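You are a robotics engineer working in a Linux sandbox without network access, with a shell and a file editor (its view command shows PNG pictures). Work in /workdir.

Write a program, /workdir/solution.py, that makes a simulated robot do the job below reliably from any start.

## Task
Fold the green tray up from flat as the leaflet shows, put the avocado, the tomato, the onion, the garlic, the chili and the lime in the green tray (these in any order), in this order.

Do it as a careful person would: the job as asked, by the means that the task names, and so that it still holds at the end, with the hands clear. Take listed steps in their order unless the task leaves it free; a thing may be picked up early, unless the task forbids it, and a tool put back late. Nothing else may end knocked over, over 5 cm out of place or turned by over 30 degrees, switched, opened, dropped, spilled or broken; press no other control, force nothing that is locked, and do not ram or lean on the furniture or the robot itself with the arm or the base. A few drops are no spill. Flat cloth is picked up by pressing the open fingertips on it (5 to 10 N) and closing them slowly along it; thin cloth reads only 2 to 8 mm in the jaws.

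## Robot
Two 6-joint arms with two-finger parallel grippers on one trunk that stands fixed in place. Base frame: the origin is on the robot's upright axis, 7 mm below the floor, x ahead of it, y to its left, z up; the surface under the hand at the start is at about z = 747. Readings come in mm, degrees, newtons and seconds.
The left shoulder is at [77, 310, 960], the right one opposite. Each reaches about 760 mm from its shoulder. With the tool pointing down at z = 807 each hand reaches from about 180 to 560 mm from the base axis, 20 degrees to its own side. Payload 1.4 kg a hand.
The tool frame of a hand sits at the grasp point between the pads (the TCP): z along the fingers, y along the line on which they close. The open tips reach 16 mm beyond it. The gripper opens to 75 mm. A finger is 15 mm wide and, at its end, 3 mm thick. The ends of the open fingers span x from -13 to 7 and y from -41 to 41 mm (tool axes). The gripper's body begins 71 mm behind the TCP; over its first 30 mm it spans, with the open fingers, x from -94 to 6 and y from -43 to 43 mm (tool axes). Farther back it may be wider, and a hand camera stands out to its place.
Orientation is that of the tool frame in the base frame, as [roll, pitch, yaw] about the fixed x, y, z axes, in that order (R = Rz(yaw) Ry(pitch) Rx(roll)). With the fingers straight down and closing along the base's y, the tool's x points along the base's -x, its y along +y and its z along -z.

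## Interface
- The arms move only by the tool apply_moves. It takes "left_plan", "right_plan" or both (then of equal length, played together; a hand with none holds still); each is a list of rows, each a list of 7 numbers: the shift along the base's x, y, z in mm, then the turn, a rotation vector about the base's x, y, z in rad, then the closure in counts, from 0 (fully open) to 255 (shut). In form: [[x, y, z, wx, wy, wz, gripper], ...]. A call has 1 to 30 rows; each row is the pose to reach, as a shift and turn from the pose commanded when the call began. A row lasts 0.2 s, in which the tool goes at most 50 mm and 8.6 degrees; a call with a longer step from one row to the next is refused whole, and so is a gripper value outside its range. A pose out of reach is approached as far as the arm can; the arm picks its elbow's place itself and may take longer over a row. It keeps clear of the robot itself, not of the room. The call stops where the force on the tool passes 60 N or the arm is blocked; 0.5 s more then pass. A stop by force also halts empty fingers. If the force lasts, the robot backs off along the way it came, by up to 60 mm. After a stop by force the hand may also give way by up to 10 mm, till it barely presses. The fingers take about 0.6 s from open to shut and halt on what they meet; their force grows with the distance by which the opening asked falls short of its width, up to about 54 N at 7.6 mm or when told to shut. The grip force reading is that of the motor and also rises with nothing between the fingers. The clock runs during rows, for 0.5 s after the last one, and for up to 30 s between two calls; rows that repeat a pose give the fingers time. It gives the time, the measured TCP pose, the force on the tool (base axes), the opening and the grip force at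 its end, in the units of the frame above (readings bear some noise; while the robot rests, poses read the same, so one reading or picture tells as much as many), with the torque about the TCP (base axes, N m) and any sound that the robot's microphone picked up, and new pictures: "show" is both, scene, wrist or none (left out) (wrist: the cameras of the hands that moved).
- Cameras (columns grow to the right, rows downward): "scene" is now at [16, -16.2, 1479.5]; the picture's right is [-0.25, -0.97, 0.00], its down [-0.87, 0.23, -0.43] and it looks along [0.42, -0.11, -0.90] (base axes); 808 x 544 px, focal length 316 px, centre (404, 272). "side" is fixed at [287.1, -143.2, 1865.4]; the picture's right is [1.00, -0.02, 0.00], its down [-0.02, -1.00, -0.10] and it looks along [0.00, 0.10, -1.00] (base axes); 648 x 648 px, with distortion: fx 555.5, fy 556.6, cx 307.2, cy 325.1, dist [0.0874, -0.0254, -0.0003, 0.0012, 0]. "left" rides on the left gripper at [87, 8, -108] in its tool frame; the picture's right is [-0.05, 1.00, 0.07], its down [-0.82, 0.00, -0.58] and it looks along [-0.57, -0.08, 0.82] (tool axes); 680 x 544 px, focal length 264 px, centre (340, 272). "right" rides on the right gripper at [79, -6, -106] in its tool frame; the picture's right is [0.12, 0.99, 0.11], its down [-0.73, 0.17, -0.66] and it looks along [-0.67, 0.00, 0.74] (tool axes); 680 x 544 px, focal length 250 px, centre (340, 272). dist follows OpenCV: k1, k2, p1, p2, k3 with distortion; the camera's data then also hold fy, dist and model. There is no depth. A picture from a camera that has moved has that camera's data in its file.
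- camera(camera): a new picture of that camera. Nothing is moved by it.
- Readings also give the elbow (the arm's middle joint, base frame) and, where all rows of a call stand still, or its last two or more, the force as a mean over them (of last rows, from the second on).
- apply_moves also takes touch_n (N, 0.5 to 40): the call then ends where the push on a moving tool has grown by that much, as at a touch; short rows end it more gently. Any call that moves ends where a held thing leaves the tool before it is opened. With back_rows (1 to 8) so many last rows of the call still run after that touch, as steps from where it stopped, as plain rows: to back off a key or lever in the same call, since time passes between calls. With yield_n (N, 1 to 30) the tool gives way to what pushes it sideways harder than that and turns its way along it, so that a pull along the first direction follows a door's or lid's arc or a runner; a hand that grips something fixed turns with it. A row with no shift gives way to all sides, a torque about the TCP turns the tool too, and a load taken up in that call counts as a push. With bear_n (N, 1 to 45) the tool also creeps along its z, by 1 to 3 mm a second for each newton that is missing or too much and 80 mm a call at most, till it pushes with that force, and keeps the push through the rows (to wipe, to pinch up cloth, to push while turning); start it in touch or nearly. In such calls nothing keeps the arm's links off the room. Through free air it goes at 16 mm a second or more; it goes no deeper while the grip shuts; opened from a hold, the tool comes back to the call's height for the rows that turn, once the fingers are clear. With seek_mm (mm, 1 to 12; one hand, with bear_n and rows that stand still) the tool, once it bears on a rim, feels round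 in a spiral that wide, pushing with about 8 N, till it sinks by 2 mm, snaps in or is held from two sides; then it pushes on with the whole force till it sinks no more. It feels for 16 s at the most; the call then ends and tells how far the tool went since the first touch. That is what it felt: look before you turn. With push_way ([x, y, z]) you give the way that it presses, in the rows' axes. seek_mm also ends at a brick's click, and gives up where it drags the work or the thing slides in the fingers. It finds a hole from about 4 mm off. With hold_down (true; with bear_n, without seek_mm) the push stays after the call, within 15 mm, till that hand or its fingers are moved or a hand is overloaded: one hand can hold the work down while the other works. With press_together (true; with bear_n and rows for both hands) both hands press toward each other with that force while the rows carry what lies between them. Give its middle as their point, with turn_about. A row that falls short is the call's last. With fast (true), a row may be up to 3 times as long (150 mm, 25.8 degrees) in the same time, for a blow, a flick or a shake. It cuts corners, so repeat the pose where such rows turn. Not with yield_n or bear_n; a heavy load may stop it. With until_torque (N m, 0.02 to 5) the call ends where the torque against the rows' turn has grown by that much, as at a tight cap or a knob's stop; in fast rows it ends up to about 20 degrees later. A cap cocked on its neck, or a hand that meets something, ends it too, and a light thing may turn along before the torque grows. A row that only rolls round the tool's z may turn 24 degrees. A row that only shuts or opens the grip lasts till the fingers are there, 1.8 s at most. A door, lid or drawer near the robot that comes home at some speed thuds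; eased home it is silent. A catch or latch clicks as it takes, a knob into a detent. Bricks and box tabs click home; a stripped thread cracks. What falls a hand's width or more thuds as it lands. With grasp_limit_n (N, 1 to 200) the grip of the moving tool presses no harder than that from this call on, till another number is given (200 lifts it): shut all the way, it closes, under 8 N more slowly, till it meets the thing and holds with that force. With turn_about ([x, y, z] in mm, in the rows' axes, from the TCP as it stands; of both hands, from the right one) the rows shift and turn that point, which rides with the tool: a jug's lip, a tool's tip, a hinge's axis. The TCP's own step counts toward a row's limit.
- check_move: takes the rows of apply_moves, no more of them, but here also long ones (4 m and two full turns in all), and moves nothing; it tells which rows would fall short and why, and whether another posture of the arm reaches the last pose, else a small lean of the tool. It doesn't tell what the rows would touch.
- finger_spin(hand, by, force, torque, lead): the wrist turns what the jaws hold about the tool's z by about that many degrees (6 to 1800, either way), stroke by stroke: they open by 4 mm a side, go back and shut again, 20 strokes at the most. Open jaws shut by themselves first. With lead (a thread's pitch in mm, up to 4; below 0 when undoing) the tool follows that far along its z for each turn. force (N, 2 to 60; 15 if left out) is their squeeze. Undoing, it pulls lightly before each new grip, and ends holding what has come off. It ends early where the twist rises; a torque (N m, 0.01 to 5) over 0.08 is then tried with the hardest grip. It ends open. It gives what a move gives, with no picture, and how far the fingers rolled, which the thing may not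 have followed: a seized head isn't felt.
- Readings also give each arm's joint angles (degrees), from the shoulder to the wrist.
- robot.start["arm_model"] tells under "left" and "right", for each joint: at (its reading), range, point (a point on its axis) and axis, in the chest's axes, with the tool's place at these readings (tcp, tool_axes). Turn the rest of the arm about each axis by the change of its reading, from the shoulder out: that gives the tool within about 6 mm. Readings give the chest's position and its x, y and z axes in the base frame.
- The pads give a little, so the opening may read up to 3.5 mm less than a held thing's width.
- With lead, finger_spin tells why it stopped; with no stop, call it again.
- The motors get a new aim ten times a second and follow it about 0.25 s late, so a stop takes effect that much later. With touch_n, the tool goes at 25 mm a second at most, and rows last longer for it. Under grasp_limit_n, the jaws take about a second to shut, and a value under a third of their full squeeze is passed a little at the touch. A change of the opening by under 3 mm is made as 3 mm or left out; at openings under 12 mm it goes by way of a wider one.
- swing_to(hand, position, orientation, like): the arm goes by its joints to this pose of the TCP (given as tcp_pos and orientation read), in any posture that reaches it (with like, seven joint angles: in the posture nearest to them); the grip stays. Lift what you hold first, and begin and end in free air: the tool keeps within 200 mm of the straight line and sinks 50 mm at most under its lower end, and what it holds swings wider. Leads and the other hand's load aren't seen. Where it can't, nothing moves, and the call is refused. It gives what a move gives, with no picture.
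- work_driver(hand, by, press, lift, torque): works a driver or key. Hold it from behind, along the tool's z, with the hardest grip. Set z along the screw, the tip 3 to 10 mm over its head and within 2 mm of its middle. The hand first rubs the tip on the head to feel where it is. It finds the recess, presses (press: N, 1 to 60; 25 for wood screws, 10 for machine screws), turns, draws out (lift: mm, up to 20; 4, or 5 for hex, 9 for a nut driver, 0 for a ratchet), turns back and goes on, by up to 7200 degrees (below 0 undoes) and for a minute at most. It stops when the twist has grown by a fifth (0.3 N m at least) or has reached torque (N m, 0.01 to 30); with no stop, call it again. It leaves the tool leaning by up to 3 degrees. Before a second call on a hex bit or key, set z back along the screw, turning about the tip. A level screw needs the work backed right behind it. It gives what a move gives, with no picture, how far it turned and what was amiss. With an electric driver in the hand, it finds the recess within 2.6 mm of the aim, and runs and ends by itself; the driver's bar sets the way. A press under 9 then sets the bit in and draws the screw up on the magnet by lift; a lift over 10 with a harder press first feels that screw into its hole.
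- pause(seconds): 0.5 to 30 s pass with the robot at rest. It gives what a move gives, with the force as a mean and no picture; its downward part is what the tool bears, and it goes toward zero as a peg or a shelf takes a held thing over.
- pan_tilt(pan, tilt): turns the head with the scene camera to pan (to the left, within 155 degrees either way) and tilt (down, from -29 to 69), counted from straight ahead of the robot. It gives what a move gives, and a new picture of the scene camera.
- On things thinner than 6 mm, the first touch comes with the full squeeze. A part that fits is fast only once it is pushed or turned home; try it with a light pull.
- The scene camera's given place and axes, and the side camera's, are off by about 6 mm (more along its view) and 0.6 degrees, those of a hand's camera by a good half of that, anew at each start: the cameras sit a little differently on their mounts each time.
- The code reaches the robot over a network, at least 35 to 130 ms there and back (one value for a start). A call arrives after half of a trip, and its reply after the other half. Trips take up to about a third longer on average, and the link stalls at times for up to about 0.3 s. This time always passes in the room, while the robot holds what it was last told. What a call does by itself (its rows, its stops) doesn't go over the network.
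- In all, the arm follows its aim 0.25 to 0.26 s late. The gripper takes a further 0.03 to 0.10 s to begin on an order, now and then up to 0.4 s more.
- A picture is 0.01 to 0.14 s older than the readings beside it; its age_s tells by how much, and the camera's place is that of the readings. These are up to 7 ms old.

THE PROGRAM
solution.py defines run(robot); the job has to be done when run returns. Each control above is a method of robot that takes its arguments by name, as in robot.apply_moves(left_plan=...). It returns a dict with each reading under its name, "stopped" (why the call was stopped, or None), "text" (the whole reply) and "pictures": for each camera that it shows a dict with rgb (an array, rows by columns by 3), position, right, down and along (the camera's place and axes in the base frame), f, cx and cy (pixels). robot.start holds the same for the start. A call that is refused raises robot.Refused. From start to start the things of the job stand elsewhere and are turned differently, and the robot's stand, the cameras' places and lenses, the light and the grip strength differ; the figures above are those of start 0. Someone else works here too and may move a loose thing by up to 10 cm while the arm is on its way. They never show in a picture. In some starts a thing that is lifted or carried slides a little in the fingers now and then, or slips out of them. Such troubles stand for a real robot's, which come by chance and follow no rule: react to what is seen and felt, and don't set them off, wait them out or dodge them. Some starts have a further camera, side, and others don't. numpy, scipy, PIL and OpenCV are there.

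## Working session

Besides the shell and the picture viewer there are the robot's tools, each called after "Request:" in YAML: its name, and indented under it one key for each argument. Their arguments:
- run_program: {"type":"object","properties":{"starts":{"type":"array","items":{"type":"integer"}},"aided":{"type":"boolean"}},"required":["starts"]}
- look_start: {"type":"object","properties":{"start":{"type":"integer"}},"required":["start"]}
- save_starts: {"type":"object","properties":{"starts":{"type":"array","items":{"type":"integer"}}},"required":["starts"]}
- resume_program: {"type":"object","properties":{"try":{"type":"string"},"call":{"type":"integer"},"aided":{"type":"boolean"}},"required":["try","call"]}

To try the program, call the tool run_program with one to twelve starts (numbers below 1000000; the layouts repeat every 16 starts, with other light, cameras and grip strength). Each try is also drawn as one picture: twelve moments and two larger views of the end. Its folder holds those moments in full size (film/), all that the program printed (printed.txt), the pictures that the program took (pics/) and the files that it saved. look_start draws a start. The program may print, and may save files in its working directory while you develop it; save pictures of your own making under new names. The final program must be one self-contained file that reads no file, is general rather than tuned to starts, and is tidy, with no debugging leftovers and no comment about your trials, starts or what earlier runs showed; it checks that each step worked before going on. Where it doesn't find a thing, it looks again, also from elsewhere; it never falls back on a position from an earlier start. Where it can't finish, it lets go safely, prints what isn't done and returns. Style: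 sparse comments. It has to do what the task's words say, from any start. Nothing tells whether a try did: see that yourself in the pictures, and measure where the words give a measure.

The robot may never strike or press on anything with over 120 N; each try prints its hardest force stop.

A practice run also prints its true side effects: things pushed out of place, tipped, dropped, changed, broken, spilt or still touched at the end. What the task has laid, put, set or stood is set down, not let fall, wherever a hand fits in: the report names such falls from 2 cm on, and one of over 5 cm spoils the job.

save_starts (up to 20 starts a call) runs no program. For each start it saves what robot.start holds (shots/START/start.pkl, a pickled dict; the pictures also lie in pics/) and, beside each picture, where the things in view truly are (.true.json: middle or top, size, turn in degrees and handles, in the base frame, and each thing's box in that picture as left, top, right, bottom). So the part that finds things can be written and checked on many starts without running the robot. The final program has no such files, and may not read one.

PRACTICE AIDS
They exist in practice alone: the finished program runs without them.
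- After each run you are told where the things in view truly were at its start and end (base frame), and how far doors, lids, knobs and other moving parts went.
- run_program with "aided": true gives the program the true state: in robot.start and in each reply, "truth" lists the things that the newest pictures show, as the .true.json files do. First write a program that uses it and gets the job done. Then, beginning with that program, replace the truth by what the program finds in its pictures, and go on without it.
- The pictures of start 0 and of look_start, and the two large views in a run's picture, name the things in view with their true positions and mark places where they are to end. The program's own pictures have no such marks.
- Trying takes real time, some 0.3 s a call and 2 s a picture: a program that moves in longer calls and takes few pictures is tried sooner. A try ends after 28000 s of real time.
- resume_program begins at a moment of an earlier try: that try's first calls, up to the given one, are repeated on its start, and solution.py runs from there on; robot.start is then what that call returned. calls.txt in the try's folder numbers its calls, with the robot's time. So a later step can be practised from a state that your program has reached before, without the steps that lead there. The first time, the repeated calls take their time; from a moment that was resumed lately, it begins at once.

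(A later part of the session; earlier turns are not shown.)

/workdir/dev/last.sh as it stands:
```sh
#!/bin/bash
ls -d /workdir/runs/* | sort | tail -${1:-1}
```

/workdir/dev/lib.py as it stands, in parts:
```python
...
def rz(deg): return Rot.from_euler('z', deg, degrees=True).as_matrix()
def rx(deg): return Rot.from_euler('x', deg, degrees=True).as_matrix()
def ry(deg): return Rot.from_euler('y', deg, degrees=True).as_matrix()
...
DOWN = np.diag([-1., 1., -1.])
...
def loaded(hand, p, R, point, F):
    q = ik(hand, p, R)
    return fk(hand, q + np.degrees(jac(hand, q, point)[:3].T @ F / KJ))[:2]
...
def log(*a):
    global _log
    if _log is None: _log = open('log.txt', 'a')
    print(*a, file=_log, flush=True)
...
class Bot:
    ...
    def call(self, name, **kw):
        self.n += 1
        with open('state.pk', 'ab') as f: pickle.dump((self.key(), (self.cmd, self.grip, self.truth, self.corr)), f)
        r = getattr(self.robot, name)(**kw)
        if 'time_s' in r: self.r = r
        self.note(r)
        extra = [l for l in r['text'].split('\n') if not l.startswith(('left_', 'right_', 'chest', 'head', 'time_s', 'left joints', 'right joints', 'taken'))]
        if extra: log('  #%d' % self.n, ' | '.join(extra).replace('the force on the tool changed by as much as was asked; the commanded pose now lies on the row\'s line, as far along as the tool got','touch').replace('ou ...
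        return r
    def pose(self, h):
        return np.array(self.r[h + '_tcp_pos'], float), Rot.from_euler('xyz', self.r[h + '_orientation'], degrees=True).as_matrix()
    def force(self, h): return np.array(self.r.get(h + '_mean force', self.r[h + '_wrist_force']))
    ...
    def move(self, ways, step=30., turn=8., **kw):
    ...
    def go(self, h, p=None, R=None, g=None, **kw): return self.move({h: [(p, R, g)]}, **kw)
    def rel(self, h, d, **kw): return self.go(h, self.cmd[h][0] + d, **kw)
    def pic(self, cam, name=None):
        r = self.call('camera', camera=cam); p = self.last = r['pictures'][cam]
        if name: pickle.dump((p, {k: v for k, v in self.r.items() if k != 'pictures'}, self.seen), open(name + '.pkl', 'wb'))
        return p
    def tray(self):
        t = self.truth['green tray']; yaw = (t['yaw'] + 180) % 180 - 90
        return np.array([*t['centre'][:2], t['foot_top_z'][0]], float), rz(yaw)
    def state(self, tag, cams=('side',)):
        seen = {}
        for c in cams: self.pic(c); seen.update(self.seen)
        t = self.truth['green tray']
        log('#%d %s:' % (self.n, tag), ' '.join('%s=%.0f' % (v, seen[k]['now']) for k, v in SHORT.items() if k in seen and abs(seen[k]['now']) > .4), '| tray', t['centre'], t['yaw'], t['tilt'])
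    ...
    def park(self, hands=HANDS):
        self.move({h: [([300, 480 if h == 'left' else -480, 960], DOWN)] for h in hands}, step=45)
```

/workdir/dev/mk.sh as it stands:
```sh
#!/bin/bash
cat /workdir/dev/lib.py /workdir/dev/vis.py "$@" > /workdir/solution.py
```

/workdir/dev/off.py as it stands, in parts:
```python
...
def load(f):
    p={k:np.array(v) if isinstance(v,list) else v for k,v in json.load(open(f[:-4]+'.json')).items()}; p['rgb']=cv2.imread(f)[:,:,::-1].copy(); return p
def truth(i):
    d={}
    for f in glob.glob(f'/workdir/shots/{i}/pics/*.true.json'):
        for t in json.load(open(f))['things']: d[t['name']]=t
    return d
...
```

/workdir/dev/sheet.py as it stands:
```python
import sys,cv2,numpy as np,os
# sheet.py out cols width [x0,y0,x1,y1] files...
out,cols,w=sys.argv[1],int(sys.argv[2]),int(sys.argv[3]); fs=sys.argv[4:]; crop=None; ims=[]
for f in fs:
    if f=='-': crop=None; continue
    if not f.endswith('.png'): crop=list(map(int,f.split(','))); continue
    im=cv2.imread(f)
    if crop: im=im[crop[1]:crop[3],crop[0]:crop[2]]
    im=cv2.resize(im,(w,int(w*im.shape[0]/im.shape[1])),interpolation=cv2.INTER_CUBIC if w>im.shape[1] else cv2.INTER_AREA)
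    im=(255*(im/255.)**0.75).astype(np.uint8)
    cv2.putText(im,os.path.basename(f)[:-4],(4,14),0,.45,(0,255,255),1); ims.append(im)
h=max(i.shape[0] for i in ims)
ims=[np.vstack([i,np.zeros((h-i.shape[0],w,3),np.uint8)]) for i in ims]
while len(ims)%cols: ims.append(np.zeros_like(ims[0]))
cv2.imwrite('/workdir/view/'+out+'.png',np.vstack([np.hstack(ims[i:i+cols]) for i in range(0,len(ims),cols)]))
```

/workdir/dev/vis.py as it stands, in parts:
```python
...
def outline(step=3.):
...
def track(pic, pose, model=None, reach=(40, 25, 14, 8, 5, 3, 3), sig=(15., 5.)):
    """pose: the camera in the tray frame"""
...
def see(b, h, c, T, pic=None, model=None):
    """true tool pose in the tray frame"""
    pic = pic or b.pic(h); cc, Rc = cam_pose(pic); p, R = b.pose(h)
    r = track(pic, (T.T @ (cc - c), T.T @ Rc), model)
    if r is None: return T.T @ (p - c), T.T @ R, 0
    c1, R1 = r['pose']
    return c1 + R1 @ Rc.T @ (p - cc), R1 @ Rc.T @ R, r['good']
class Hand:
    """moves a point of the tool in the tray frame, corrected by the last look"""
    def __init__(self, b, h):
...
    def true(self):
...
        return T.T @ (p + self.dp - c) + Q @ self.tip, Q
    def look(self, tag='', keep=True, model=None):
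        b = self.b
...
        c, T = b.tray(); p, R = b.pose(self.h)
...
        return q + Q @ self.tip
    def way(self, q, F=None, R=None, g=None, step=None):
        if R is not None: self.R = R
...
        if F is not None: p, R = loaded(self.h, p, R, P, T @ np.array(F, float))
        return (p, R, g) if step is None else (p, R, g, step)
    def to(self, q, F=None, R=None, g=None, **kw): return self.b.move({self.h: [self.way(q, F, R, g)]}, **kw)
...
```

View /workdir/runs/026_start0/film.png

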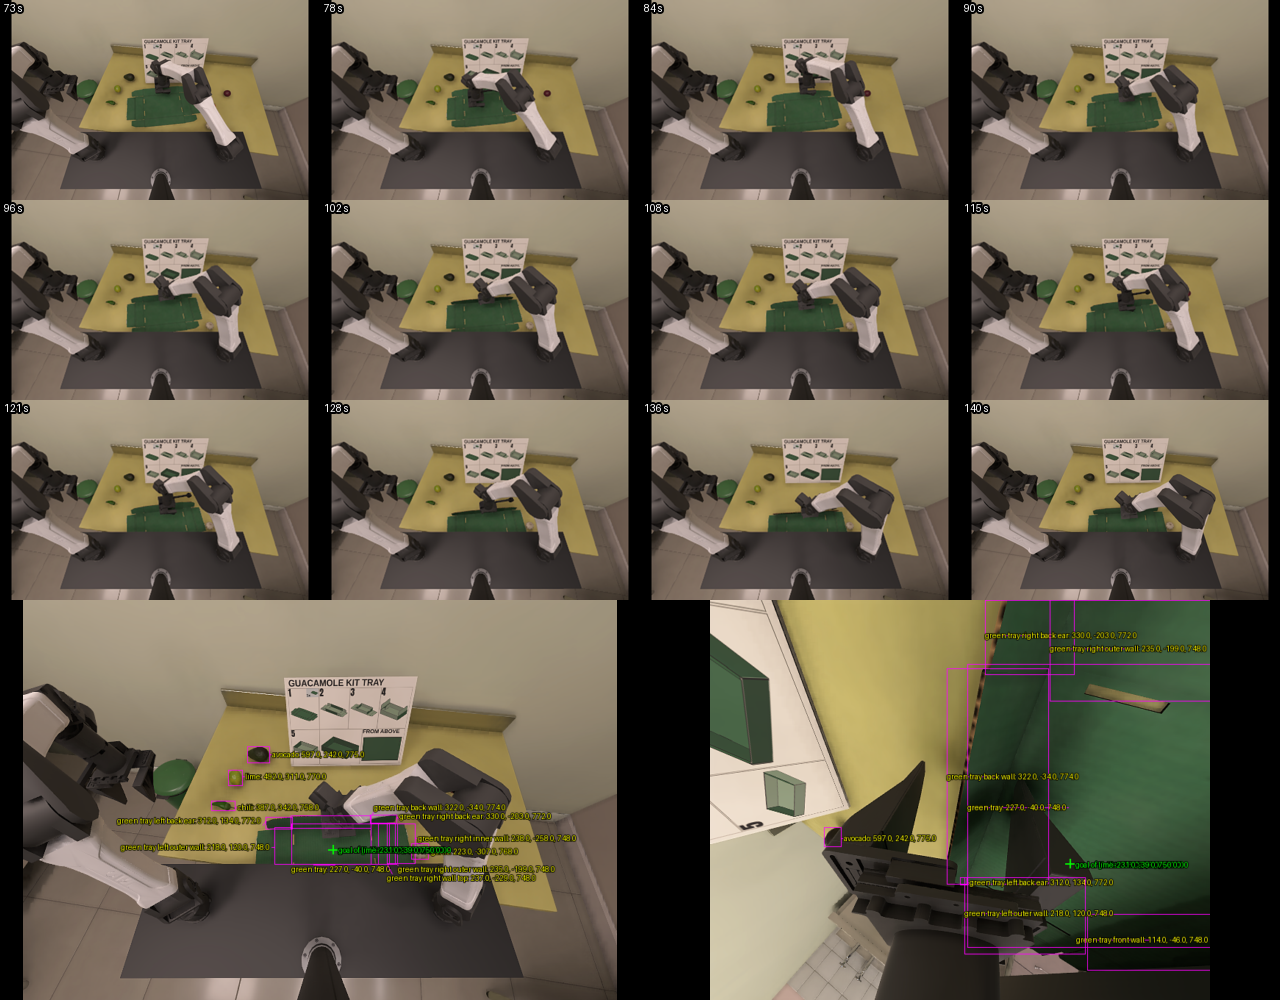

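```bash
cd /workdir; python3 - <<'EOF'
s=open('/workdir/dev/vis.py').read()
i=s.index('class Hand:')
s=s[:i]+'''class Hand:
    """moves a point of the tool in the tray frame, corrected by the last look"""
    def __init__(self, b, h):
        self.b, self.h = b, h; self.tip = np.array([.5, 0, 16]); self.R = DOWN
        self.dp, self.dR = b.corr.get(h, (np.zeros(3), np.eye(3))); self.sync()
    def sync(self): self.c, self.T = self.b.tray()
    def width(self): return self.b.r[self.h + '_grip_width']
    def true(self):
        p, R = self.b.pose(self.h); c, T = self.c, self.T; Q = T.T @ R @ self.dR
        return T.T @ (p + self.dp - c) + Q @ self.tip, Q
    def look(self, tag='', keep=True, model=None):
        b = self.b
        if tag: b.state(tag + ' w%.0f' % self.width(), [self.h])
        else: b.pic(self.h)
        c, T = b.tray(); p, R = b.pose(self.h)
        q, Q, n = see(b, self.h, c, T, b.last, model or flat_parts(b))
        if keep: self.sync()
        if keep and n > 40: self.dp = c + T @ q - p; self.dR = R.T @ T @ Q; b.corr[self.h] = self.dp, self.dR
        with open('cal.pk', 'ab') as f: pickle.dump((self.h, b.r[self.h + '_joint angles'], (p, R), (c + T @ q, T @ Q), n, b.force(self.h), keep), f)
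        if tag: log('      tip', q + Q @ self.tip, 'tilt', np.degrees(np.arcsin(Q[2, :2])), n, 'F', T.T @ b.force(self.h))
        return q + Q @ self.tip
    def way(self, q, F=None, R=None, g=None, step=None):
        if R is not None: self.R = R
        c, T = self.c, self.T; P = c + T @ np.array(q, float) - self.dp; p = P - T @ self.R @ self.tip; R = T @ self.R @ self.dR.T
        if F is not None: p, R = loaded(self.h, p, R, P, T @ np.array(F, float))
        return (p, R, g) if step is None else (p, R, g, step)
    def to(self, q, F=None, R=None, g=None, **kw): return self.b.move({self.h: [self.way(q, F, R, g)]}, **kw)
    def run(self, ways, **kw): return self.b.move({self.h: ways}, **kw)
def flat_parts(b):
    P, N, K = outline(); up = lambda n: abs(b.truth.get(n, {'now': 0})['now']) > .6; ok = np.ones(len(P), bool)
    for s, n in ((1, 'back'), (-1, 'front')):
        if up(n + ' wall'): ok &= ~((K < 6) & (P[:, 0] * s > 0))
    for s, n in ((1, 'left'), (-1, 'right')):
        if up(n + ' outer wall') or up(n + ' wall top'): ok &= ~((K >= 6) & (K < 9) & (P[:, 1] * s > 0))
    return P[ok], N[ok], K[ok]
'''
open('/workdir/dev/vis.py','w').write(s)
EOF
cat > dev/wall.py <<'EOF'
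def wall(b,H,sx,y):
    sh=1 if H.h=='left' else -1; R0=rz(-90*sh)@DOWN; ty=-sx*R0[0,1]; name='back wall' if sx>0 else 'front wall'
    tip=lambda d: np.array([.5,ty*d,16]); roll=lambda a: ry(-sx*a)@R0
    H.tip=tip(0); H.sync(); H.to([sx*105,y,70],R=roll(-2.3),g=0); H.look()
    for a,G,P,xi in ((18,22,38,68),(30,24,38,68),(45,30,32,74),(45,40,25,76)):
        H.tip=tip(0); H.to([sx*(xi+39.5),y,12],R=roll(-2.3)); H.look(); H.to([sx*(xi+39.5),y,-1],step=5); s=H.look('plant')
        H.tip=tip(22); s=s+[-sx*22,0,.9]
        H.to(s,(0,0,-P),step=8); b.go(H.h,g=255,grasp_limit_n=G)
        w=H.width(); H.tip=tip(w/2+2); s=s+[sx*(22-w/2-2),0,.5]; F=(-sx*.18*P,0,-P)
        H.run([H.way(s,F,roll(k)) for k in np.linspace(0,a,6)],step=8,turn=3); H.look('roll %d'%a,False)
        if a>40:
            b.go(H.h,g=255,grasp_limit_n=200); H.look('hard',False)
            H.tip=tip(H.width()/2+2)
        done=H.width()<6 and b.truth[name]['now']>100
        s=H.true()[0]; s[2]=max(s[2],3)
        H.run([H.way(s,(0,0,-P*k/a*.5),roll(k)) for k in np.linspace(a,0 if done else 8,4)]+[H.way(s)],step=15,turn=6)
        H.to(s+[0,0,5],g=0)
        if done: break
    H.tip=tip(0); H.to([sx*95,y,80],R=R0); H.look('end')
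EOF
cat > dev/e18.py <<'EOF'
def run(robot):
    b=Bot(robot); b.call('pan_tilt',pan=0,tilt=62); b.park()
    wall(b,Hand(b,'right'),1,-75); b.park(['right'])
    wall(b,Hand(b,'left'),-1,75); b.state('x')
EOF
dev/mk.sh dev/wall.py dev/e18.py; python3 dev/dry.py 0
```

```text
Traceback (most recent call last):
  File "/workdir/dev/dry.py", line 26, in <module>
    runpy.run_path('/workdir/solution.py')['run'](R())
    ~~~~~~~~~~~~~~~~~~~~~~~~~~~~~~~~~~~~~~~~~~~~~^^^^^
  File "/workdir/solution.py", line 287, in run
    wall(b,Hand(b,'left'),-1,75); b.state('x')
    ~~~~^^^^^^^^^^^^^^^^^^^^^^^^
  File "/workdir/solution.py", line 280, in wall
    H.run([H.way(s,(0,0,-P*k/a*.5),roll(k)) for k in np.linspace(a,0 if done else 8,4)]+[H.way(s)],step=15,turn=6)
           ~~~~~^^^^^^^^^^^^^^^^^^^^^^^^^^^
  File "/workdir/solution.py", line 254, in way
    if F is not None: p, R = loaded(self.h, p, R, P, T @ np.array(F, float))
                             ~~~~~~^^^^^^^^^^^^^^^^^^^^^^^^^^^^^^^^^^^^^^^^^
  File "/workdir/solution.py", line 55, in loaded
    return fk(hand, q + np.degrees(jac(hand, q, point)[:3].T @ F / KJ))[:2]
                                   ~~~^^^^^^^^^^^^^^^^
  File "/workdir/solution.py", line 50, in jac
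    p, R, P, A = fk(hand, q)
                 ~~^^^^^^^^^
  File "/workdir/solution.py", line 42, in fk
    a = -s * np.radians(q[0]); u = np.array([np.cos(a), np.sin(a), 0]); n = np.array([-u[1], u[0], 0]); up = np.array([0, 0, 1.])
                        ~^^^
TypeError: 'NoneType' object is not subscriptable
```

```bash
cd /workdir; sed -i 's|^    return fk(hand, q + np.degrees(jac|    if q is None: return p, R\n    return fk(hand, q + np.degrees(jac|' dev/lib.py; dev/mk.sh dev/wall.py dev/e18.py; python3 dev/dry.py 0
```

```text
dry ok; ['!! margin left -99.0', '!! margin left -4.262722244117853']
```

Request:
run_program:
  starts: [0]
  aided: true

```text
start 0: the program ran to its end; ended at 149 s after 100 calls; force stops 2, the hardest at 70 N; side effects: none; picture: runs/027_start0/film.png
truly, at the start (base frame, mm): green tray middle [370.0, -15.0, 748.0], turned -85.0 degrees; avocado middle [597.0, 242.0, 775.0], turned 74.0 degrees; green tray inside top [374.0, -14.0, 750.0], turned -85.0 degrees; tomato middle [350.0, -342.0, 767.0], turned -90.0 degrees; onion middle [455.0, -477.0, 772.0], turned -125.0 degrees; garlic middle [223.0, -307.0, 768.0], turned -151.0 degrees; chili middle [387.0, 342.0, 758.0], turned -102.0 degrees; lime middle [492.0, 311.0, 770.0], turned 25.0 degrees; green tray right front ear middle [272.0, -192.0, 748.0], turned to 0.0 degrees (shut 90.0, open 0.0); green tray right outer wall middle [383.0, -174.0, 748.0], turned to 0.0 degrees (shut 90.0, open 0.0); green tray right wall top middle [385.0, -204.0, 748.0], turned to 0.0 degrees (shut 90.0, open 0.0); green tray front wall middle [257.0, -24.0, 748.0], turned to 0.0 degrees (shut 90.0, open 0.0); green tray right inner wall middle [388.0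, -233.0, 748.0], turned to 0.0 degrees (shut 90.0, open 0.0); green tray left inner wall middle [352.0, 204.0, 748.0], turned to 0.0 degrees (shut 90.0, open 0.0); green tray right back ear middle [495.0, -174.0, 748.0], turned to 0.0 degrees (shut 90.0, open 0.0); green tray left wall top middle [354.0, 175.0, 748.0], turned to 0.0 degrees (shut 90.0, open 0.0)
truly, at the end (base frame, mm): green tray middle [405.0, -29.0, 748.0], turned -95.0 degrees; avocado middle [597.0, 242.0, 775.0], turned 74.0 degrees; green tray inside top [409.0, -29.0, 750.0], turned -95.0 degrees; tomato middle [350.0, -342.0, 767.0], turned -90.0 degrees; onion middle [455.0, -477.0, 772.0], turned -125.0 degrees; garlic middle [223.0, -307.0, 768.0], turned -151.0 degrees; chili middle [387.0, 342.0, 758.0], turned -102.0 degrees; lime middle [492.0, 311.0, 770.0], turned 25.0 degrees; green tray left front ear middle [307.0, 149.0, 749.0], turned to 0.2 degrees (shut 90.0, open 0.0); green tray front wall middle [293.0, -20.0, 749.0], turned to 0.3 degrees (shut 90.0, open 0.0); green tray left outer wall middle [418.0, 131.0, 748.0], turned to 0.1 degrees (shut 90.0, open 0.0); green tray left wall top middle [420.0, 161.0, 748.0], turned to -0.1 degrees (shut 90.0, open 0.0); green tray left inner wall middle [423.0, 190.0, 748.0], turned to -0.0 degrees (shut 90.0, open 0.0); green tray left back ear middle [514.0, 132.0, 772.0], turned to -0.1 degrees (shut 90.0, open 0.0); green tray back wall middle [501.0, -36.0, 773.0], turned to 68.9 degrees (shut 90.0, open 0.0); green tray right front ear middle [280.0, -188.0, 749.0], turned to 0.2 degrees (shut 90.0, open 0.0)
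truly, parts that move: green tray right front ear turns from 90 (shut) to 0 (open) degrees: 0 at the start, 0 to 0.4 on the way, 0.2 at the end; green tray right outer wall turns from 90 (shut) to 0 (open) degrees: 0 at the start, 0 to 0.3 on the way, 0 at the end; green tray right wall top turns from 90 (shut) to 0 (open) degrees: 0 at the start, 0 to 0 on the way, -0 at the end; green tray front wall turns from 90 (shut) to 0 (open) degrees: 0 at the start, 0 to 2 on the way, 0.3 at the end; green tray right inner wall turns from 90 (shut) to 0 (open) degrees: 0 at the start, 0 to 0 on the way, -0 at the end; green tray left inner wall turns from 90 (shut) to 0 (open) degrees: 0 at the start, 0 to 0 on the way, -0 at the end; green tray right back ear turns from 90 (shut) to 0 (open) degrees: 0 at the start, 0 to 0.1 on the way, 0 at the end; green tray left wall top turns from 90 (shut) to 0 (open) degrees: 0 at the start, -0.1 to 0 on the way, -0.1 at the end
```

```bash
cd /workdir; cat > dev/lg.sh <<'EOF'
#!/bin/bash
cat ${1:-$(/workdir/dev/last.sh)}/log.txt | sed -z 's/\n      tip/ tip/g' | sed 's/\.0,/,/g; s/\.0\]/]/g; s/  */ /g' | cut -c1-190
EOF
chmod +x dev/lg.sh; dev/lg.sh
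```

```text
#8 plant w75: | tray [370, -15, 748] -85.0 0 tip [108. -74.4 0.2] tilt [-0. 2.9] 174 F [5.3 2.8 6.9]
#12 roll 18 w68: B=27 | tray [370, -15, 748] -85.0 0 tip [ 57.8 -73.9 -2.9] tilt [ -0.9 -17.7] 104 F [ 3.6 -0.2 36.2]
#18 plant w75: B=9 | tray [368, -15, 748] -85.0 0 tip [105.9 -74.9 -1.8] tilt [-0.1 2.6] 111 F [-1.9 -1.5 0.1]
#22 roll 30 w54: B=45 | tray [363, -14, 748] -86.0 0 tip [ 65.8 -72.7 -7.2] tilt [ -2.6 -29.8] 48 F [ 8.7 -0.2 23.5]
#28 plant w75: B=22 | tray [342, -15, 748] -87.0 0 tip [120.4 -77.5 1.6] tilt [0.3 1.2] 120 F [5.5 2.6 7.8]
#32 roll 45 w32: B=80 | tray [348, -13, 748] -88.0 0 tip [ 74. -81.7 -10.4] tilt [ -0.4 -40.2] 0 F [ 2.6 -0.3 33.7]
#34 hard w24: B=89 | tray [348, -13, 748] -88.0 0 tip [ 71.1 -85.3 -7.5] tilt [ 0.7 -40.3] 0 F [-5.1 -0.4 41.2]
#40 plant w75: B=47 | tray [347, -13, 748] -88.0 0 tip [113.5 -73.4 -2. ] tilt [-0. 2.5] 114 F [0.1 0.6 1.4]
#44 roll 45 w3: B=126 | tray [351, -13, 748] -87.0 0 tip [ 75.7 -86.1 -16.8] tilt [ 1.2 -36.5] 0 F [-4.9 12.7 37.2]
#46 hard w3: B=127 | tray [351, -13, 748] -87.0 0 tip [ 75.4 -85.7 -16.8] tilt [ 1.2 -36.5] 0 F [-4.5 8.4 37.3]
#50 end w75: B=70 | tray [346, -22, 748] -88.0 0 tip [101.2 -66.7 82.8] tilt [ 0.2 -0. ] 154 F [-3.2 -2.1 -0.6]
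 #54 left hand OOR: row 2 (row 2: the arm would meet the robot's body; short by 6.0 mm and 1.0 degrees)
 #56 left hand OOR: row 1 (row 1: the arm would meet the robot's body; short by 4.0 mm and 1.0 degrees)
#57 plant w75: B=70 | tray [346, -22, 748] -88.0 0 tip [-106.1 57.9 22.9] tilt [-3.4 4.3] 89 F [ 0.1 -1.7 -0.3]
 #58 left hand OOR: row 1 (row 1: the arm would meet the robot's body; short by 6.0 mm and 2.0 degrees)
#61 roll 18 w0: B=70 | tray [346, -22, 748] -88.0 0 tip [-96.5 67.5 6.1] tilt [ 1. -16.7] 76 F [-8.2 3.2 12.8]
#67 plant w74: B=70 | tray [360, -13, 748] -90.0 0 tip [-124.8 78.9 5.1] tilt [ 1.3 -1.2] 116 F [-8.5 -4.2 23.5]
 #68 left hand OOR: row 5 (row 5: the arm would meet the robot's body; short by 10.0 mm and 2.0 degrees)
#71 roll 30 w0: B=70 | tray [358, -13, 748] -89.0 0 tip [-110. 76.1 -0.4] tilt [ -2. -28.7] 60 F [ 2.3 -0.1 40.6]
#77 plant w73: B=70 | tray [359, -13, 748] -89.0 0 tip [-143.3 78.5 5.1] tilt [ 0.3 -4.3] 107 F [-11.2 -4.2 42.1]
 #78 left hand OOR: row 2 (row 2: the arm would meet the robot's body; short by 6.0 mm and 1.0 degrees)
 #80 stops so far: 1, the hardest at 70 N | stopped in row 3 (left hand): the force on the tool passed its limit at 70 N (the readings are from after the stop); the commanded pose is now the
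#81 roll 45 w0: B=70 | tray [358, -12, 748] -89.0 0 tip [-122.9 74.2 5.5] tilt [1. 4.5] 30 F [-0.7 -1.6 20.7]
 #82 stops so far: 1, the hardest at 70 N
#83 hard w0: B=70 | tray [358, -12, 748] -89.0 0 tip [-123. 74.8 5.6] tilt [1.1 5. ] 30 F [-1. -1.8 20.2]
 #84 stops so far: 1, the hardest at 70 N
 #85 stops so far: 1, the hardest at 70 N
 #86 stops so far: 1, the hardest at 70 N
 #88 stops so far: 1, the hardest at 70 N
#89 plant w75: B=69 | tray [371, -17, 748] -91.0 0 tip [-105.2 84.5 3.7] tilt [3.1 4.7] 122 F [0.1 0.1 7.7]
 #90 stops so far: 1, the hardest at 70 N
 #91 stops so far: 2, the hardest at 70 N | stopped in row 1 (left hand): the force on the tool passed its limit at 60 N (the readings are from after the stop); the commanded pose is now the
 #92 stops so far: 2, the hardest at 70 N
#93 roll 45 w0: B=69 | tray [378, -17, 748] -92.0 0 tip [-30.2 61. -8.7] tilt [ -4.8 -30.7] 84 F [-5.3 1.3 9.2]
 #94 stops so far: 2, the hardest at 70 N
#95 hard w0: B=69 | tray [378, -17, 748] -92.0 0 tip [-29.2 61.6 -7.1] tilt [ -5. -30.1] 85 F [-4.9 1.1 7.9]
 !! margin left -99.0
 #96 left hand OOR: row 3 (row 3: joint 4 at its end (1 is at the shoulder); short by 7.0 mm and 4.0 degrees) | stops so far: 2, the hardest at 70 N
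 #97 stops so far: 2, the hardest at 70 N
 #98 stops so far: 2, the hardest at 70 N
#99 end w75: B=69 | tray [405, -29, 748] -95.0 0 tip [-151.3 68.1 91.6] tilt [-1.3 -3.7] 85 F [ 0.6 -1.5 -0.8]
#100 x: B=69 | tray [405, -29, 748] -95.0 0
```

```bash
cd /workdir; sed -i "s/'right joints', 'taken'))/'right joints', 'taken', 'stops so far'))/" dev/lib.py; cat > dev/e19.py <<'EOF'
import re
def chk(b,ways):
    plans={}
    for h,w in ways.items():
        p0,R0=b.cmd[h]; plans[h+'_plan']=[[*map(float,np.array(p)-p0),*map(float,Rot.from_matrix(R@R0.T).as_rotvec()),0.] for p,R in w]
    return b.robot.check_move(**plans)
def run(robot):
    b=Bot(robot); b.park(); out=[]; rng=np.random.default_rng(0)
    r=chk(b,{'right':[([350,-100,765],rz(90)@DOWN),([150,-100,765],rz(90)@DOWN),([350,-200,765],rz(90)@DOWN),([150,-200,765],rz(90)@DOWN)]}); log(r)
    for y in (0,-60,-120,-200,-300,-400):
        for yaw in (0,45,90):
            row=[]
            for z in (745,765,830):
                R=rz(yaw)@DOWN; t=chk(b,{'right':[([370,y,z],R),([150,y,z],R)]})['text']; m=re.search(r'row (\d): (.*?); short by ([\d.]+)',t)
                row.append('%s%s%.0f'%(m[1],'B' if 'body' in m[2] else 'J',150+float(m[3])) if m else '-')
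            log(y,yaw,*row)
    for lean in (15,30,45):
        row=[]
        for y in (0,-100,-200):
            R=ry(-lean)@rz(90)@DOWN; t=chk(b,{'right':[([400+lean*2,y,755],R),([150,y,755],R)]})['text']; m=re.search(r'row (\d): (.*?); short by ([\d.]+)',t)
            row.append('%s%s%.0f'%(m[1],'B' if 'body' in m[2] else 'J',150+float(m[3])) if m else '-')
        log('lean',lean,*row)
    for nl,RL in (('L-90',rz(-90)@DOWN),('L-90l25',rx(-25)@rz(-90)@DOWN),('L0',DOWN),('L0l25',rx(-25)@DOWN),('L0l45',rx(-45)@DOWN)):
        row=[]
        for nr,RR in (('R0',DOWN),('R0in20',rx(-20)@DOWN),('R0out20',rx(20)@DOWN),('R90',rz(90)@DOWN)):
            t=chk(b,{'left':[([390,50,765],RL)]*2,'right':[([390,-300,785],RR),([390,50,785],RR)]})['text']; m=re.search(r'row (\d): (.*?); short by ([\d.]+)',t)
            row.append('%s:%s%s%.0f'%(nr,m[1],'A' if 'other' in m[2] else 'J',float(m[3])) if m else '-')
        log(nl,*row)
EOF
dev/mk.sh dev/e19.py
```

```text
(no output)
```

Request:
run_program:
  starts: [0]
  aided: true

```text
start 0: the program ran to its end; ended at 8 s after 85 calls; force stops 0; side effects: none; picture: runs/028_start0/film.png
truly, at the start (base frame, mm): green tray middle [370.0, -15.0, 748.0], turned -85.0 degrees; avocado middle [597.0, 242.0, 775.0], turned 74.0 degrees; green tray inside top [374.0, -14.0, 750.0], turned -85.0 degrees; tomato middle [350.0, -342.0, 767.0], turned -90.0 degrees; onion middle [455.0, -477.0, 772.0], turned -125.0 degrees; garlic middle [223.0, -307.0, 768.0], turned -151.0 degrees; chili middle [387.0, 342.0, 758.0], turned -102.0 degrees; lime middle [492.0, 311.0, 770.0], turned 25.0 degrees; green tray right front ear middle [272.0, -192.0, 748.0], turned to 0.0 degrees (shut 90.0, open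 0.0); green tray right outer wall middle [383.0, -174.0, 748.0], turned to 0.0 degrees (shut 90.0, open 0.0); green tray right wall top middle [385.0, -204.0, 748.0], turned to 0.0 degrees (shut 90.0, open 0.0); green tray front wall middle [257.0, -24.0, 748.0], turned to 0.0 degrees (shut 90.0, open 0.0); green tray right inner wall middle [388.0, -233.0, 748.0], turned to 0.0 degrees (shut 90.0, open 0.0); green tray left inner wall middle [352.0, 204.0, 748.0], turned to 0.0 degrees (shut 90.0, open 0.0); green tray right back ear middle [495.0, -174.0, 748.0], turned to 0.0 degrees (shut 90.0, open 0.0); green tray left wall top middle [354.0, 175.0, 748.0], turned to 0.0 degrees (shut 90.0, open 0.0)
truly, at the end (base frame, mm): green tray middle [370.0, -15.0, 748.0], turned -85.0 degrees; avocado middle [597.0, 242.0, 775.0], turned 74.0 degrees; green tray inside top [374.0, -14.0, 750.0], turned -85.0 degrees; tomato middle [350.0, -342.0, 767.0], turned -90.0 degrees; onion middle [455.0, -477.0, 772.0], turned -125.0 degrees; garlic middle [223.0, -307.0, 768.0], turned -151.0 degrees; chili middle [387.0, 342.0, 758.0], turned -102.0 degrees; lime middle [492.0, 311.0, 770.0], turned 25.0 degrees; green tray right inner wall middle [388.0, -233.0, 748.0], turned to 0.0 degrees (shut 90.0, open 0.0); green tray left inner wall middle [352.0, 204.0, 748.0], turned to 0.0 degrees (shut 90.0, open 0.0); green tray right front ear middle [272.0, -192.0, 748.0], turned to 0.0 degrees (shut 90.0, open 0.0); green tray right wall top middle [385.0, -204.0, 748.0], turned to 0.0 degrees (shut 90.0, open 0.0); green tray left wall top middle [354.0, 175.0, 748.0], turned to 0.0 degrees (shut 90.0, open 0.0); green tray right outer wall middle [383.0, -174.0, 748.0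], turned to 0.0 degrees (shut 90.0, open 0.0); green tray left outer wall middle [357.0, 145.0, 748.0], turned to 0.0 degrees (shut 90.0, open 0.0); green tray left front ear middle [244.0, 145.0, 748.0], turned to 0.0 degrees (shut 90.0, open 0.0)
truly, parts that move: green tray right front ear turns from 90 (shut) to 0 (open) degrees: 0 at the start, 0 to 0 on the way, 0 at the end; green tray right outer wall turns from 90 (shut) to 0 (open) degrees: 0 at the start, 0 to 0 on the way, 0 at the end; green tray right wall top turns from 90 (shut) to 0 (open) degrees: 0 at the start, 0 to 0 on the way, 0 at the end; green tray front wall turns from 90 (shut) to 0 (open) degrees: 0 at the start, 0 to 0 on the way, 0 at the end; green tray right inner wall turns from 90 (shut) to 0 (open) degrees: 0 at the start, 0 to 0 on the way, 0 at the end; green tray left inner wall turns from 90 (shut) to 0 (open) degrees: 0 at the start, 0 to 0 on the way, 0 at the end; green tray right back ear turns from 90 (shut) to 0 (open) degrees: 0 at the start, 0 to 0 on the way, 0 at the end; green tray left wall top turns from 90 (shut) to 0 (open) degrees: 0 at the start, 0 to 0 on the way, 0 at the end
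```

```bash
cd /workdir; cat $(dev/last.sh)/log.txt | cut -c1-900
```

```text
{'stopped': None, 'text': "right hand would fall short: row 2, 3, 4 (row 2: the arm would meet the robot's body; short by 77.0 mm and 0.0 degrees; no clear posture reaches the last pose from here)", 'right hand would fall short': "row 2, 3, 4 (row 2: the arm would meet the robot's body; short by 77.0 mm and 0.0 degrees; no clear posture reaches the last pose from here)", 'truth': [{'name': 'green tray', 'centre': [370.0, -15.0, 748.0], 'size': [266.0, 173.0, 3.0], 'yaw': -85.0, 'tilt': 0, 'foot_top_z': [747.0, 750.0]}, {'name': 'avocado', 'centre': [597.0, 242.0, 775.0], 'size': [92.0, 58.0, 55.0], 'yaw': 74.0, 'tilt': 0, 'foot_top_z': [747.0, 802.0]}, {'name': 'green tray inside', 'top': [374.0, -14.0, 750.0], 'size': [222.0, 146.0], 'yaw': -85.0}, {'name': 'tomato', 'centre': [350.0, -342.0, 767.0], 'size': [52.0, 53.0, 41.0], 'yaw': -90.0, 'tilt': 0, 'foot_top_z': [747.0, 788.0]}, {'n
0 0 2B258 2B171 2B171
0 45 2B229 2B212 2B204
0 90 2B227 2B227 2B214
-60 0 2B259 2B170 2B170
-60 45 2B231 2B213 2B205
-60 90 2B227 2B227 2B214
-120 0 2B258 2B170 2B172
-120 45 2B231 2B213 2B205
-120 90 2B227 2B227 2B214
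-200 0 2B259 2B188 2B172
-200 45 2B231 2B213 2B205
-200 90 2B227 2B227 2B214
-300 0 2B258 2B207 2B228
-300 45 2B232 2B213 2B205
-300 90 2B227 2B227 2B214
-400 0 2B258 2B174 2B170
-400 45 2B214 2B214 2B205
-400 90 2B227 2B227 2B214
lean 15 2B242 2B242 2B242
lean 30 2B254 2B254 2B254
lean 45 2B305 2B305 2B305
L-90 R0:2A159 R0in20:2A218 R0out20:2A111 R90:2A229
L-90l25 R0:2A90 R0in20:2A151 R0out20:2A33 R90:2A166
L0 R0:2A143 R0in20:2A201 R0out20:2A84 R90:2A169
L0l25 R0:2A70 R0in20:2A128 R0out20:2A14 R90:2A94
L0l45 R0:2A11 R0in20:2A72 - R90:2A51
```

```bash
cd /workdir; python3 - <<'EOF'
s=open('/workdir/dev/wall.py').read()
a=s.index("        if a>40:"); 
s=s[:a]+'''        if a>40: b.go(H.h,g=255,grasp_limit_n=200)
        H.tip=tip(H.width()/2+2); done=H.width()<6
        s=np.array([sx*min(abs(s[0])+w-H.width(),84),s[1],3])
        H.run([H.way(s,(0,0,-P*k/a*.5),roll(k)) for k in np.linspace(a,0 if done else 8,4)]+[H.way(s)],step=15,turn=6)
        if done: b.rel(H.h,[385-b.tray()[0][0],0,0],step=10); b.go(H.h,g=0); b.pic('side'); H.sync(); break
        H.to(s+[0,0,5],g=0)
    H.tip=tip(0); H.to([sx*95,y,80],R=R0); H.look('end')
'''
s=s.replace("H.look('plant')","H.look()")
s+='''
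def hold(b,H,x,y,P=30):
    sh=1 if H.h=='left' else -1
    H.tip=np.array([.5,0,16]); H.sync(); H.to([x,y,110],R=rx(-25*sh)@rz(-45*sh)@DOWN,g=255,grasp_limit_n=10); H.to([x,y,60]); H.look(); H.to([x,y,12]); H.to([x,y,1],step=5); H.at=H.look()
    H.to(H.at,(0,0,-P),step=8); H.look('hold',False)
def ear(b,H,sx,e1=125):
    sy=1 if H.h=='left' else -1; H.tip=np.array([.5,0,16]); H.sync()
    t=np.radians(b.truth['back wall' if sx>0 else 'front wall']['now'])
    def pt(e,s=52,h=24):
        e=np.radians(e); return np.array([sx*(86.5+h*np.cos(t)-s*np.sin(e)*np.sin(t)),sy*(130+s*np.cos(e)),1.5+h*np.sin(t)+s*np.sin(e)*np.cos(t)])
    H.to(pt(-35)+[0,0,80],R=rz(-45*sy)@DOWN,g=255,grasp_limit_n=10); H.look(); H.to(pt(-35)+[0,0,8]); H.look('at ear')
    H.run([H.way(pt(e)) for e in np.arange(-20,e1+1,15)],step=10); H.look('pushed',False)
    H.run([H.way(pt(e)) for e in np.arange(e1,40,-15)],step=15); b.rel(H.h,[0,0,70]); b.state('released')
'''
open('/workdir/dev/wall.py','w').write(s)
EOF
cat > dev/e20.py <<'EOF'
def run(robot):
    b=Bot(robot); R=Hand(b,'right'); L=Hand(b,'left')
    R.to([95,-70,15],R=rz(90)@DOWN); R.to([87,-70,10],g=255); b.rel('right',[42,20,0],step=10); b.go('right',g=0); b.rel('right',[0,0,80]); b.park(['right']); b.state('moved')
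    wall(b,L,-1,60)
    hold(b,L,0,20)
    ear(b,R,1); ear(b,R,-1); b.state('x')
EOF
dev/mk.sh dev/wall.py dev/e20.py; python3 dev/dry.py 0
```

```text
dry ok; ['!! margin right -99.0']
```

Request:
resume_program:
  try: "027_start0"
  call: 50
  aided: true

```text
start 0: the program ran to its end; ended at 147 s after 50 calls; force stops 1, the hardest at 60 N; side effects: kit tray is still touched; picture: runs/029_start0/film.png
truly, at the start (base frame, mm): green tray middle [370.0, -15.0, 748.0], turned -85.0 degrees; avocado middle [597.0, 242.0, 775.0], turned 74.0 degrees; green tray inside top [374.0, -14.0, 750.0], turned -85.0 degrees; tomato middle [350.0, -342.0, 767.0], turned -90.0 degrees; onion middle [455.0, -477.0, 772.0], turned -125.0 degrees; garlic middle [223.0, -307.0, 768.0], turned -151.0 degrees; chili middle [387.0, 342.0, 758.0], turned -102.0 degrees; lime middle [492.0, 311.0, 770.0], turned 25.0 degrees; green tray right front ear middle [272.0, -192.0, 748.0], turned to 0.0 degrees (shut 90.0, open 0.0); green tray right outer wall middle [383.0, -174.0, 748.0], turned to 0.0 degrees (shut 90.0, open 0.0); green tray right wall top middle [385.0, -204.0, 748.0], turned to 0.0 degrees (shut 90.0, open 0.0); green tray front wall middle [257.0, -24.0, 748.0], turned to 0.0 degrees (shut 90.0, open 0.0); green tray right inner wall middle [388.0, -233.0, 748.0], turned to 0.0 degrees (shut 90.0, open 0.0); green tray left inner wall middle [352.0, 204.0, 748.0], turned to 0.0 degrees (shut 90.0, open 0.0); green tray right back ear middle [495.0, -174.0, 748.0], turned to 0.0 degrees (shut 90.0, open 0.0); green tray left wall top middle [354.0, 175.0, 748.0], turned to 0.0 degrees (shut 90.0, open 0.0)
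truly, at the end (base frame, mm): green tray middle [399.0, -5.0, 748.0], turned -85.0 degrees; avocado middle [597.0, 242.0, 775.0], turned 74.0 degrees; green tray inside top [403.0, -5.0, 750.0], turned -85.0 degrees; tomato middle [350.0, -342.0, 767.0], turned -90.0 degrees; onion middle [455.0, -477.0, 772.0], turned -125.0 degrees; garlic middle [223.0, -307.0, 768.0], turned -151.0 degrees; chili middle [387.0, 342.0, 758.0], turned -102.0 degrees; lime middle [492.0, 311.0, 770.0], turned 25.0 degrees; green tray back wall middle [494.0, 4.0, 773.0], turned to 70.1 degrees (shut 90.0, open 0.0); green tray front wall middle [287.0, -16.0, 748.0], turned to -0.0 degrees (shut 90.0, open 0.0); green tray right front ear middle [304.0, -184.0, 748.0], turned to 0.0 degrees (shut 90.0, open 0.0); green tray left outer wall middle [384.0, 154.0, 748.0], turned to 0.0 degrees (shut 90.0, open 0.0); green tray right outer wall middle [414.0, -164.0, 748.0], turned to 0.0 degrees (shut 90.0, open 0.0); green tray left wall top middle [381.0, 184.0, 748.0], turned to 0.0 degrees (shut 90.0, open 0.0); green tray right wall top middle [417.0, -194.0, 748.0], turned to -0.0 degrees (shut 90.0, open 0.0); green tray left back ear middle [478.0, 172.0, 772.0], turned to -0.0 degrees (shut 90.0, open 0.0)
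truly, parts that move: green tray right front ear turns from 90 (shut) to 0 (open) degrees: 0 at the start, 0 to 0.3 on the way, 0 at the end; green tray right outer wall turns from 90 (shut) to 0 (open) degrees: 0 at the start, 0 to 0.3 on the way, 0 at the end; green tray right wall top turns from 90 (shut) to 0 (open) degrees: 0 at the start, 0 to 0 on the way, -0 at the end; green tray front wall turns from 90 (shut) to 0 (open) degrees: 0 at the start, 0 to 0.2 on the way, -0 at the end; green tray right inner wall turns from 90 (shut) to 0 (open) degrees: 0 at the start, 0 to 0 on the way, -0 at the end; green tray left inner wall turns from 90 (shut) to 0 (open) degrees: 0 at the start, 0 to 0 on the way, 0 at the end; green tray right back ear turns from 90 (shut) to 0 (open) degrees: 0 at the start, 0 to 138.3 on the way, 71.8 at the end; green tray left wall top turns from 90 (shut) to 0 (open) degrees: 0 at the start, 0 to 0 on the way, 0 at the end
```

```bash
cd /workdir; dev/lg.sh; tail -n 2 $(dev/last.sh)/calls.txt
```

```text
#7 moved: | tray [378, -9, 748] -83.0 0
#17 roll 18 w0: B=70 | tray [378, -9, 748] -83.0 0 tip [-56.8 62.6 -2.3] tilt [ -1.4 -10.8] 77 F [ 1.8 1.7 29.7]
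#23 end w75: B=70 | tray [399, -5, 748] -85.0 0 tip [-98.8 59.1 80.7] tilt [-0.9 -3.2] 188 F [-2. 1.4 0.7]
#31 hold w0: B=70 | tray [399, -5, 748] -85.0 0 tip [-4.5 19.3 3.1] tilt [-18.2 -18.6] 148 F [ 1.3 0.5 28.2]
 !! margin right -99.0
 #32 right hand OOR: row 14 (row 14: joint 4 at its end (1 is at the shoulder); short by 20.0 mm and 2.0 degrees)
 !! margin right -99.0
 #34 right hand OOR: row 3 (row 3: joint 4 at its end (1 is at the shoulder); short by 26.0 mm and 1.0 degrees)
#35 at ear w1: B=70 | tray [399, -5, 748] -85.0 0 tip [ 122. -181.7 47.3] tilt [-0. -1.6] 38 F [-0.3 0.2 1.2]
#37 pushed w1: B=81 rb=138 | tray [399, -5, 748] -85.0 0 tip [ 47. -107.3 42.9] tilt [-1.1 1.1] 79 F [-1.7 -2.2 2.8]
#40 released: B=70 rb=72 | tray [399, -5, 748] -85.0 0
 #43 stopped in row 3 (right hand): the force on the tool passed its limit at 60 N (the readings are from after the stop); the commanded pose is now the measured one
#44 at ear w1: B=70 | tray [399, -5, 748] -85.0 0 tip [-114.4 -168.2 3.6] tilt [-0.8 1.1] 248 F [-0.9 0.9 0.3]
#46 pushed w1: B=70 | tray [399, -5, 748] -85.0 0 tip [-111.7 -105. 47.9] tilt [-0.2 1.1] 262 F [-0.6 -0.2 0.6]
#49 released: B=70 | tray [399, -5, 748] -85.0 0
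#50 x: B=70 | tray [399, -5, 748] -85.0 0
99 147.2 s camera
100 147.2 s camera
```

```bash
cd /workdir; cat > dev/calv.py <<'EOF'
import sys; sys.path.insert(0,'/workdir/dev')
from lib import *
def loadall(f):
    o=[]
    with open(f,'rb') as fh:
        try:
            while True: o.append(pickle.load(fh))
        except EOFError: return o
if __name__=='__main__':
  for h,q,(p,R),(pt,Rt),n,F,k in loadall(sys.argv[1]+'/cal.pk')[:int(sys.argv[2])]:
    print(h,n,k,'p',p,'dp',pt-p,'dR',np.degrees(Rot.from_matrix(Rt@R.T).as_rotvec()),'tilt',np.degrees(np.arcsin(Rt[2,:2])),'tip',pt+Rt@[.5,0,16],F)
EOF
python3 dev/calv.py runs/029_start0 6; ls runs/029_start0/pics | grep left.png | head -5; python3 dev/sheet.py a 2 680 $(ls runs/029_start0/pics/*left.png | sed -n 2,3p)
```

```text
left 197 True p [265.1  37.2 833.8] dp [-0.5 15.1 -0.4] dR [1.8 3.4 2.1] tilt [ 2.2 -1. ] tip [264.2  53.3 817.4] [ 1.7 -2.3 -1. ]
left 90 True p [263.4  21.8 777.1] dp [ 3.7 -1.2  2.6] dR [-0.4  0.6  2.9] tilt [-2.6  4.5] tip [268.4  20.5 763.7] [0.4 0.6 1.1]
left 121 True p [261.9  30.9 767.9] dp [-0.2 15.  -1.8] dR [2.4 1.3 1.9] tilt [1.4 2.6] tip [262.4  46.9 750.2] [-4.7 -5.1 20.8]
left 77 False p [295.5  34.9 762.4] dp [-3.9  9.   2.9] dR [1.5 1.  3. ] tilt [ -1.4 -10.8] tip [288.6  43.7 749.5] [ 1.6  1.9 29.7]
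left 188 True p [297.4  30.2 844.3] dp [-1.1 14.9 -0.6] dR [1.5 3.8 1.7] tilt [-0.9 -3.2] tip [295.4  45.3 827.7] [-2.1  1.2  0.7]
left 140 True p [398.3   4.9 824.7] dp [-1.7 12.9 -0.9] dR [0.1 4.8 1. ] tilt [-15.9 -16.3] tip [396.8  11.8 808.9] [0.1 0.1 1.5]
074_left.png
076_left.png
078_left.png
083_left.png
090_left.png
```

View /workdir/view/a.png

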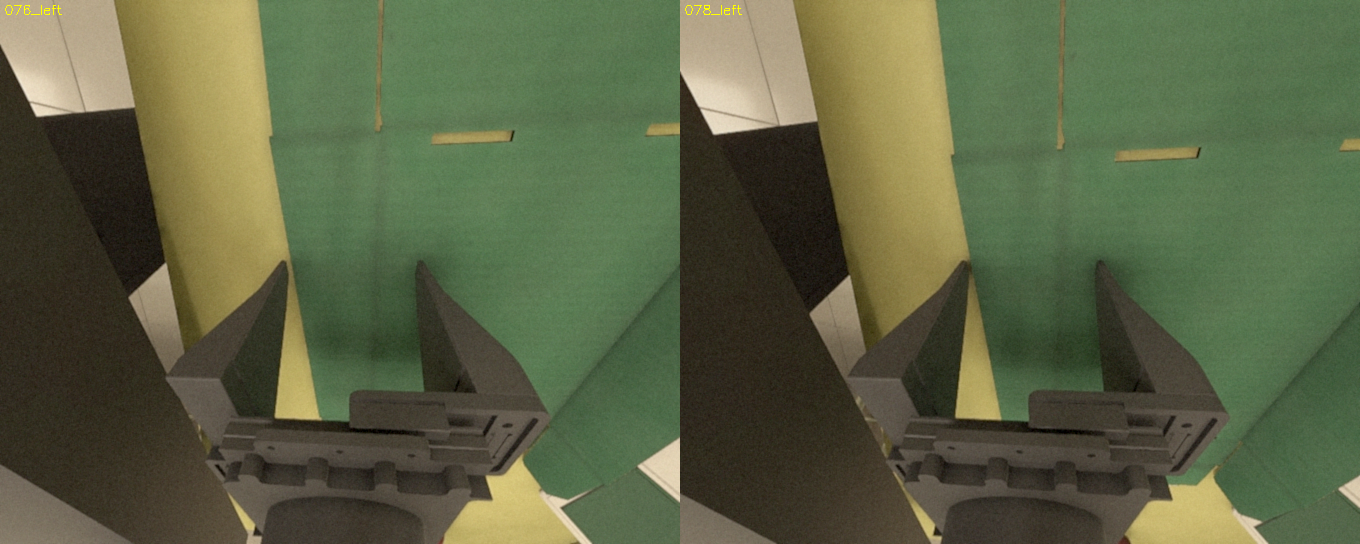

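```bash
cd /workdir; python3 - <<'EOF'
s=open('/workdir/dev/vis.py').read()
s=s.replace("""    r = track(pic, (T.T @ (cc - c), T.T @ Rc), model)
""","""    r = track(pic, (T.T @ (cc - c), T.T @ Rc), model)
    if h in b.corr:
        dp, dR = b.corr[h]; A = R @ dR @ R.T
        for reach in ((25, 14, 8, 5, 3, 3), (8, 5, 3, 3)):
            r2 = track(pic, (T.T @ (p + dp + A @ (cc - p) - c), T.T @ A @ Rc), model, reach, (6., 2.))
            if r2 is not None and (r is None or r2['good'] > r['good']): r = r2
""")
open('/workdir/dev/vis.py','w').write(s)
s=open('/workdir/dev/wall.py').read()
s=s.replace("done=H.width()<6","done=H.width()<6 and a>40").replace("H.to(pt(-35)+[0,0,80],R=rz(-45*sy)@DOWN,","H.to(pt(-35)+[0,0,80],R=ry(-10 if sx>0 else 0)@rz(-20*sy)@DOWN,").replace("        w=H.width(); H.tip","        assert H.width()>20\n        w=H.width(); H.tip")
open('/workdir/dev/wall.py','w').write(s)
EOF
cat > dev/e20.py <<'EOF'
def run(robot):
    b=Bot(robot); R=Hand(b,'right'); L=Hand(b,'left')
    wall(b,L,-1,60)
    hold(b,L,0,20)
    ear(b,R,1); ear(b,R,-1); b.state('x')
EOF
dev/mk.sh dev/wall.py dev/e20.py; python3 dev/dry.py 0
```

```text
dry ok; []
```

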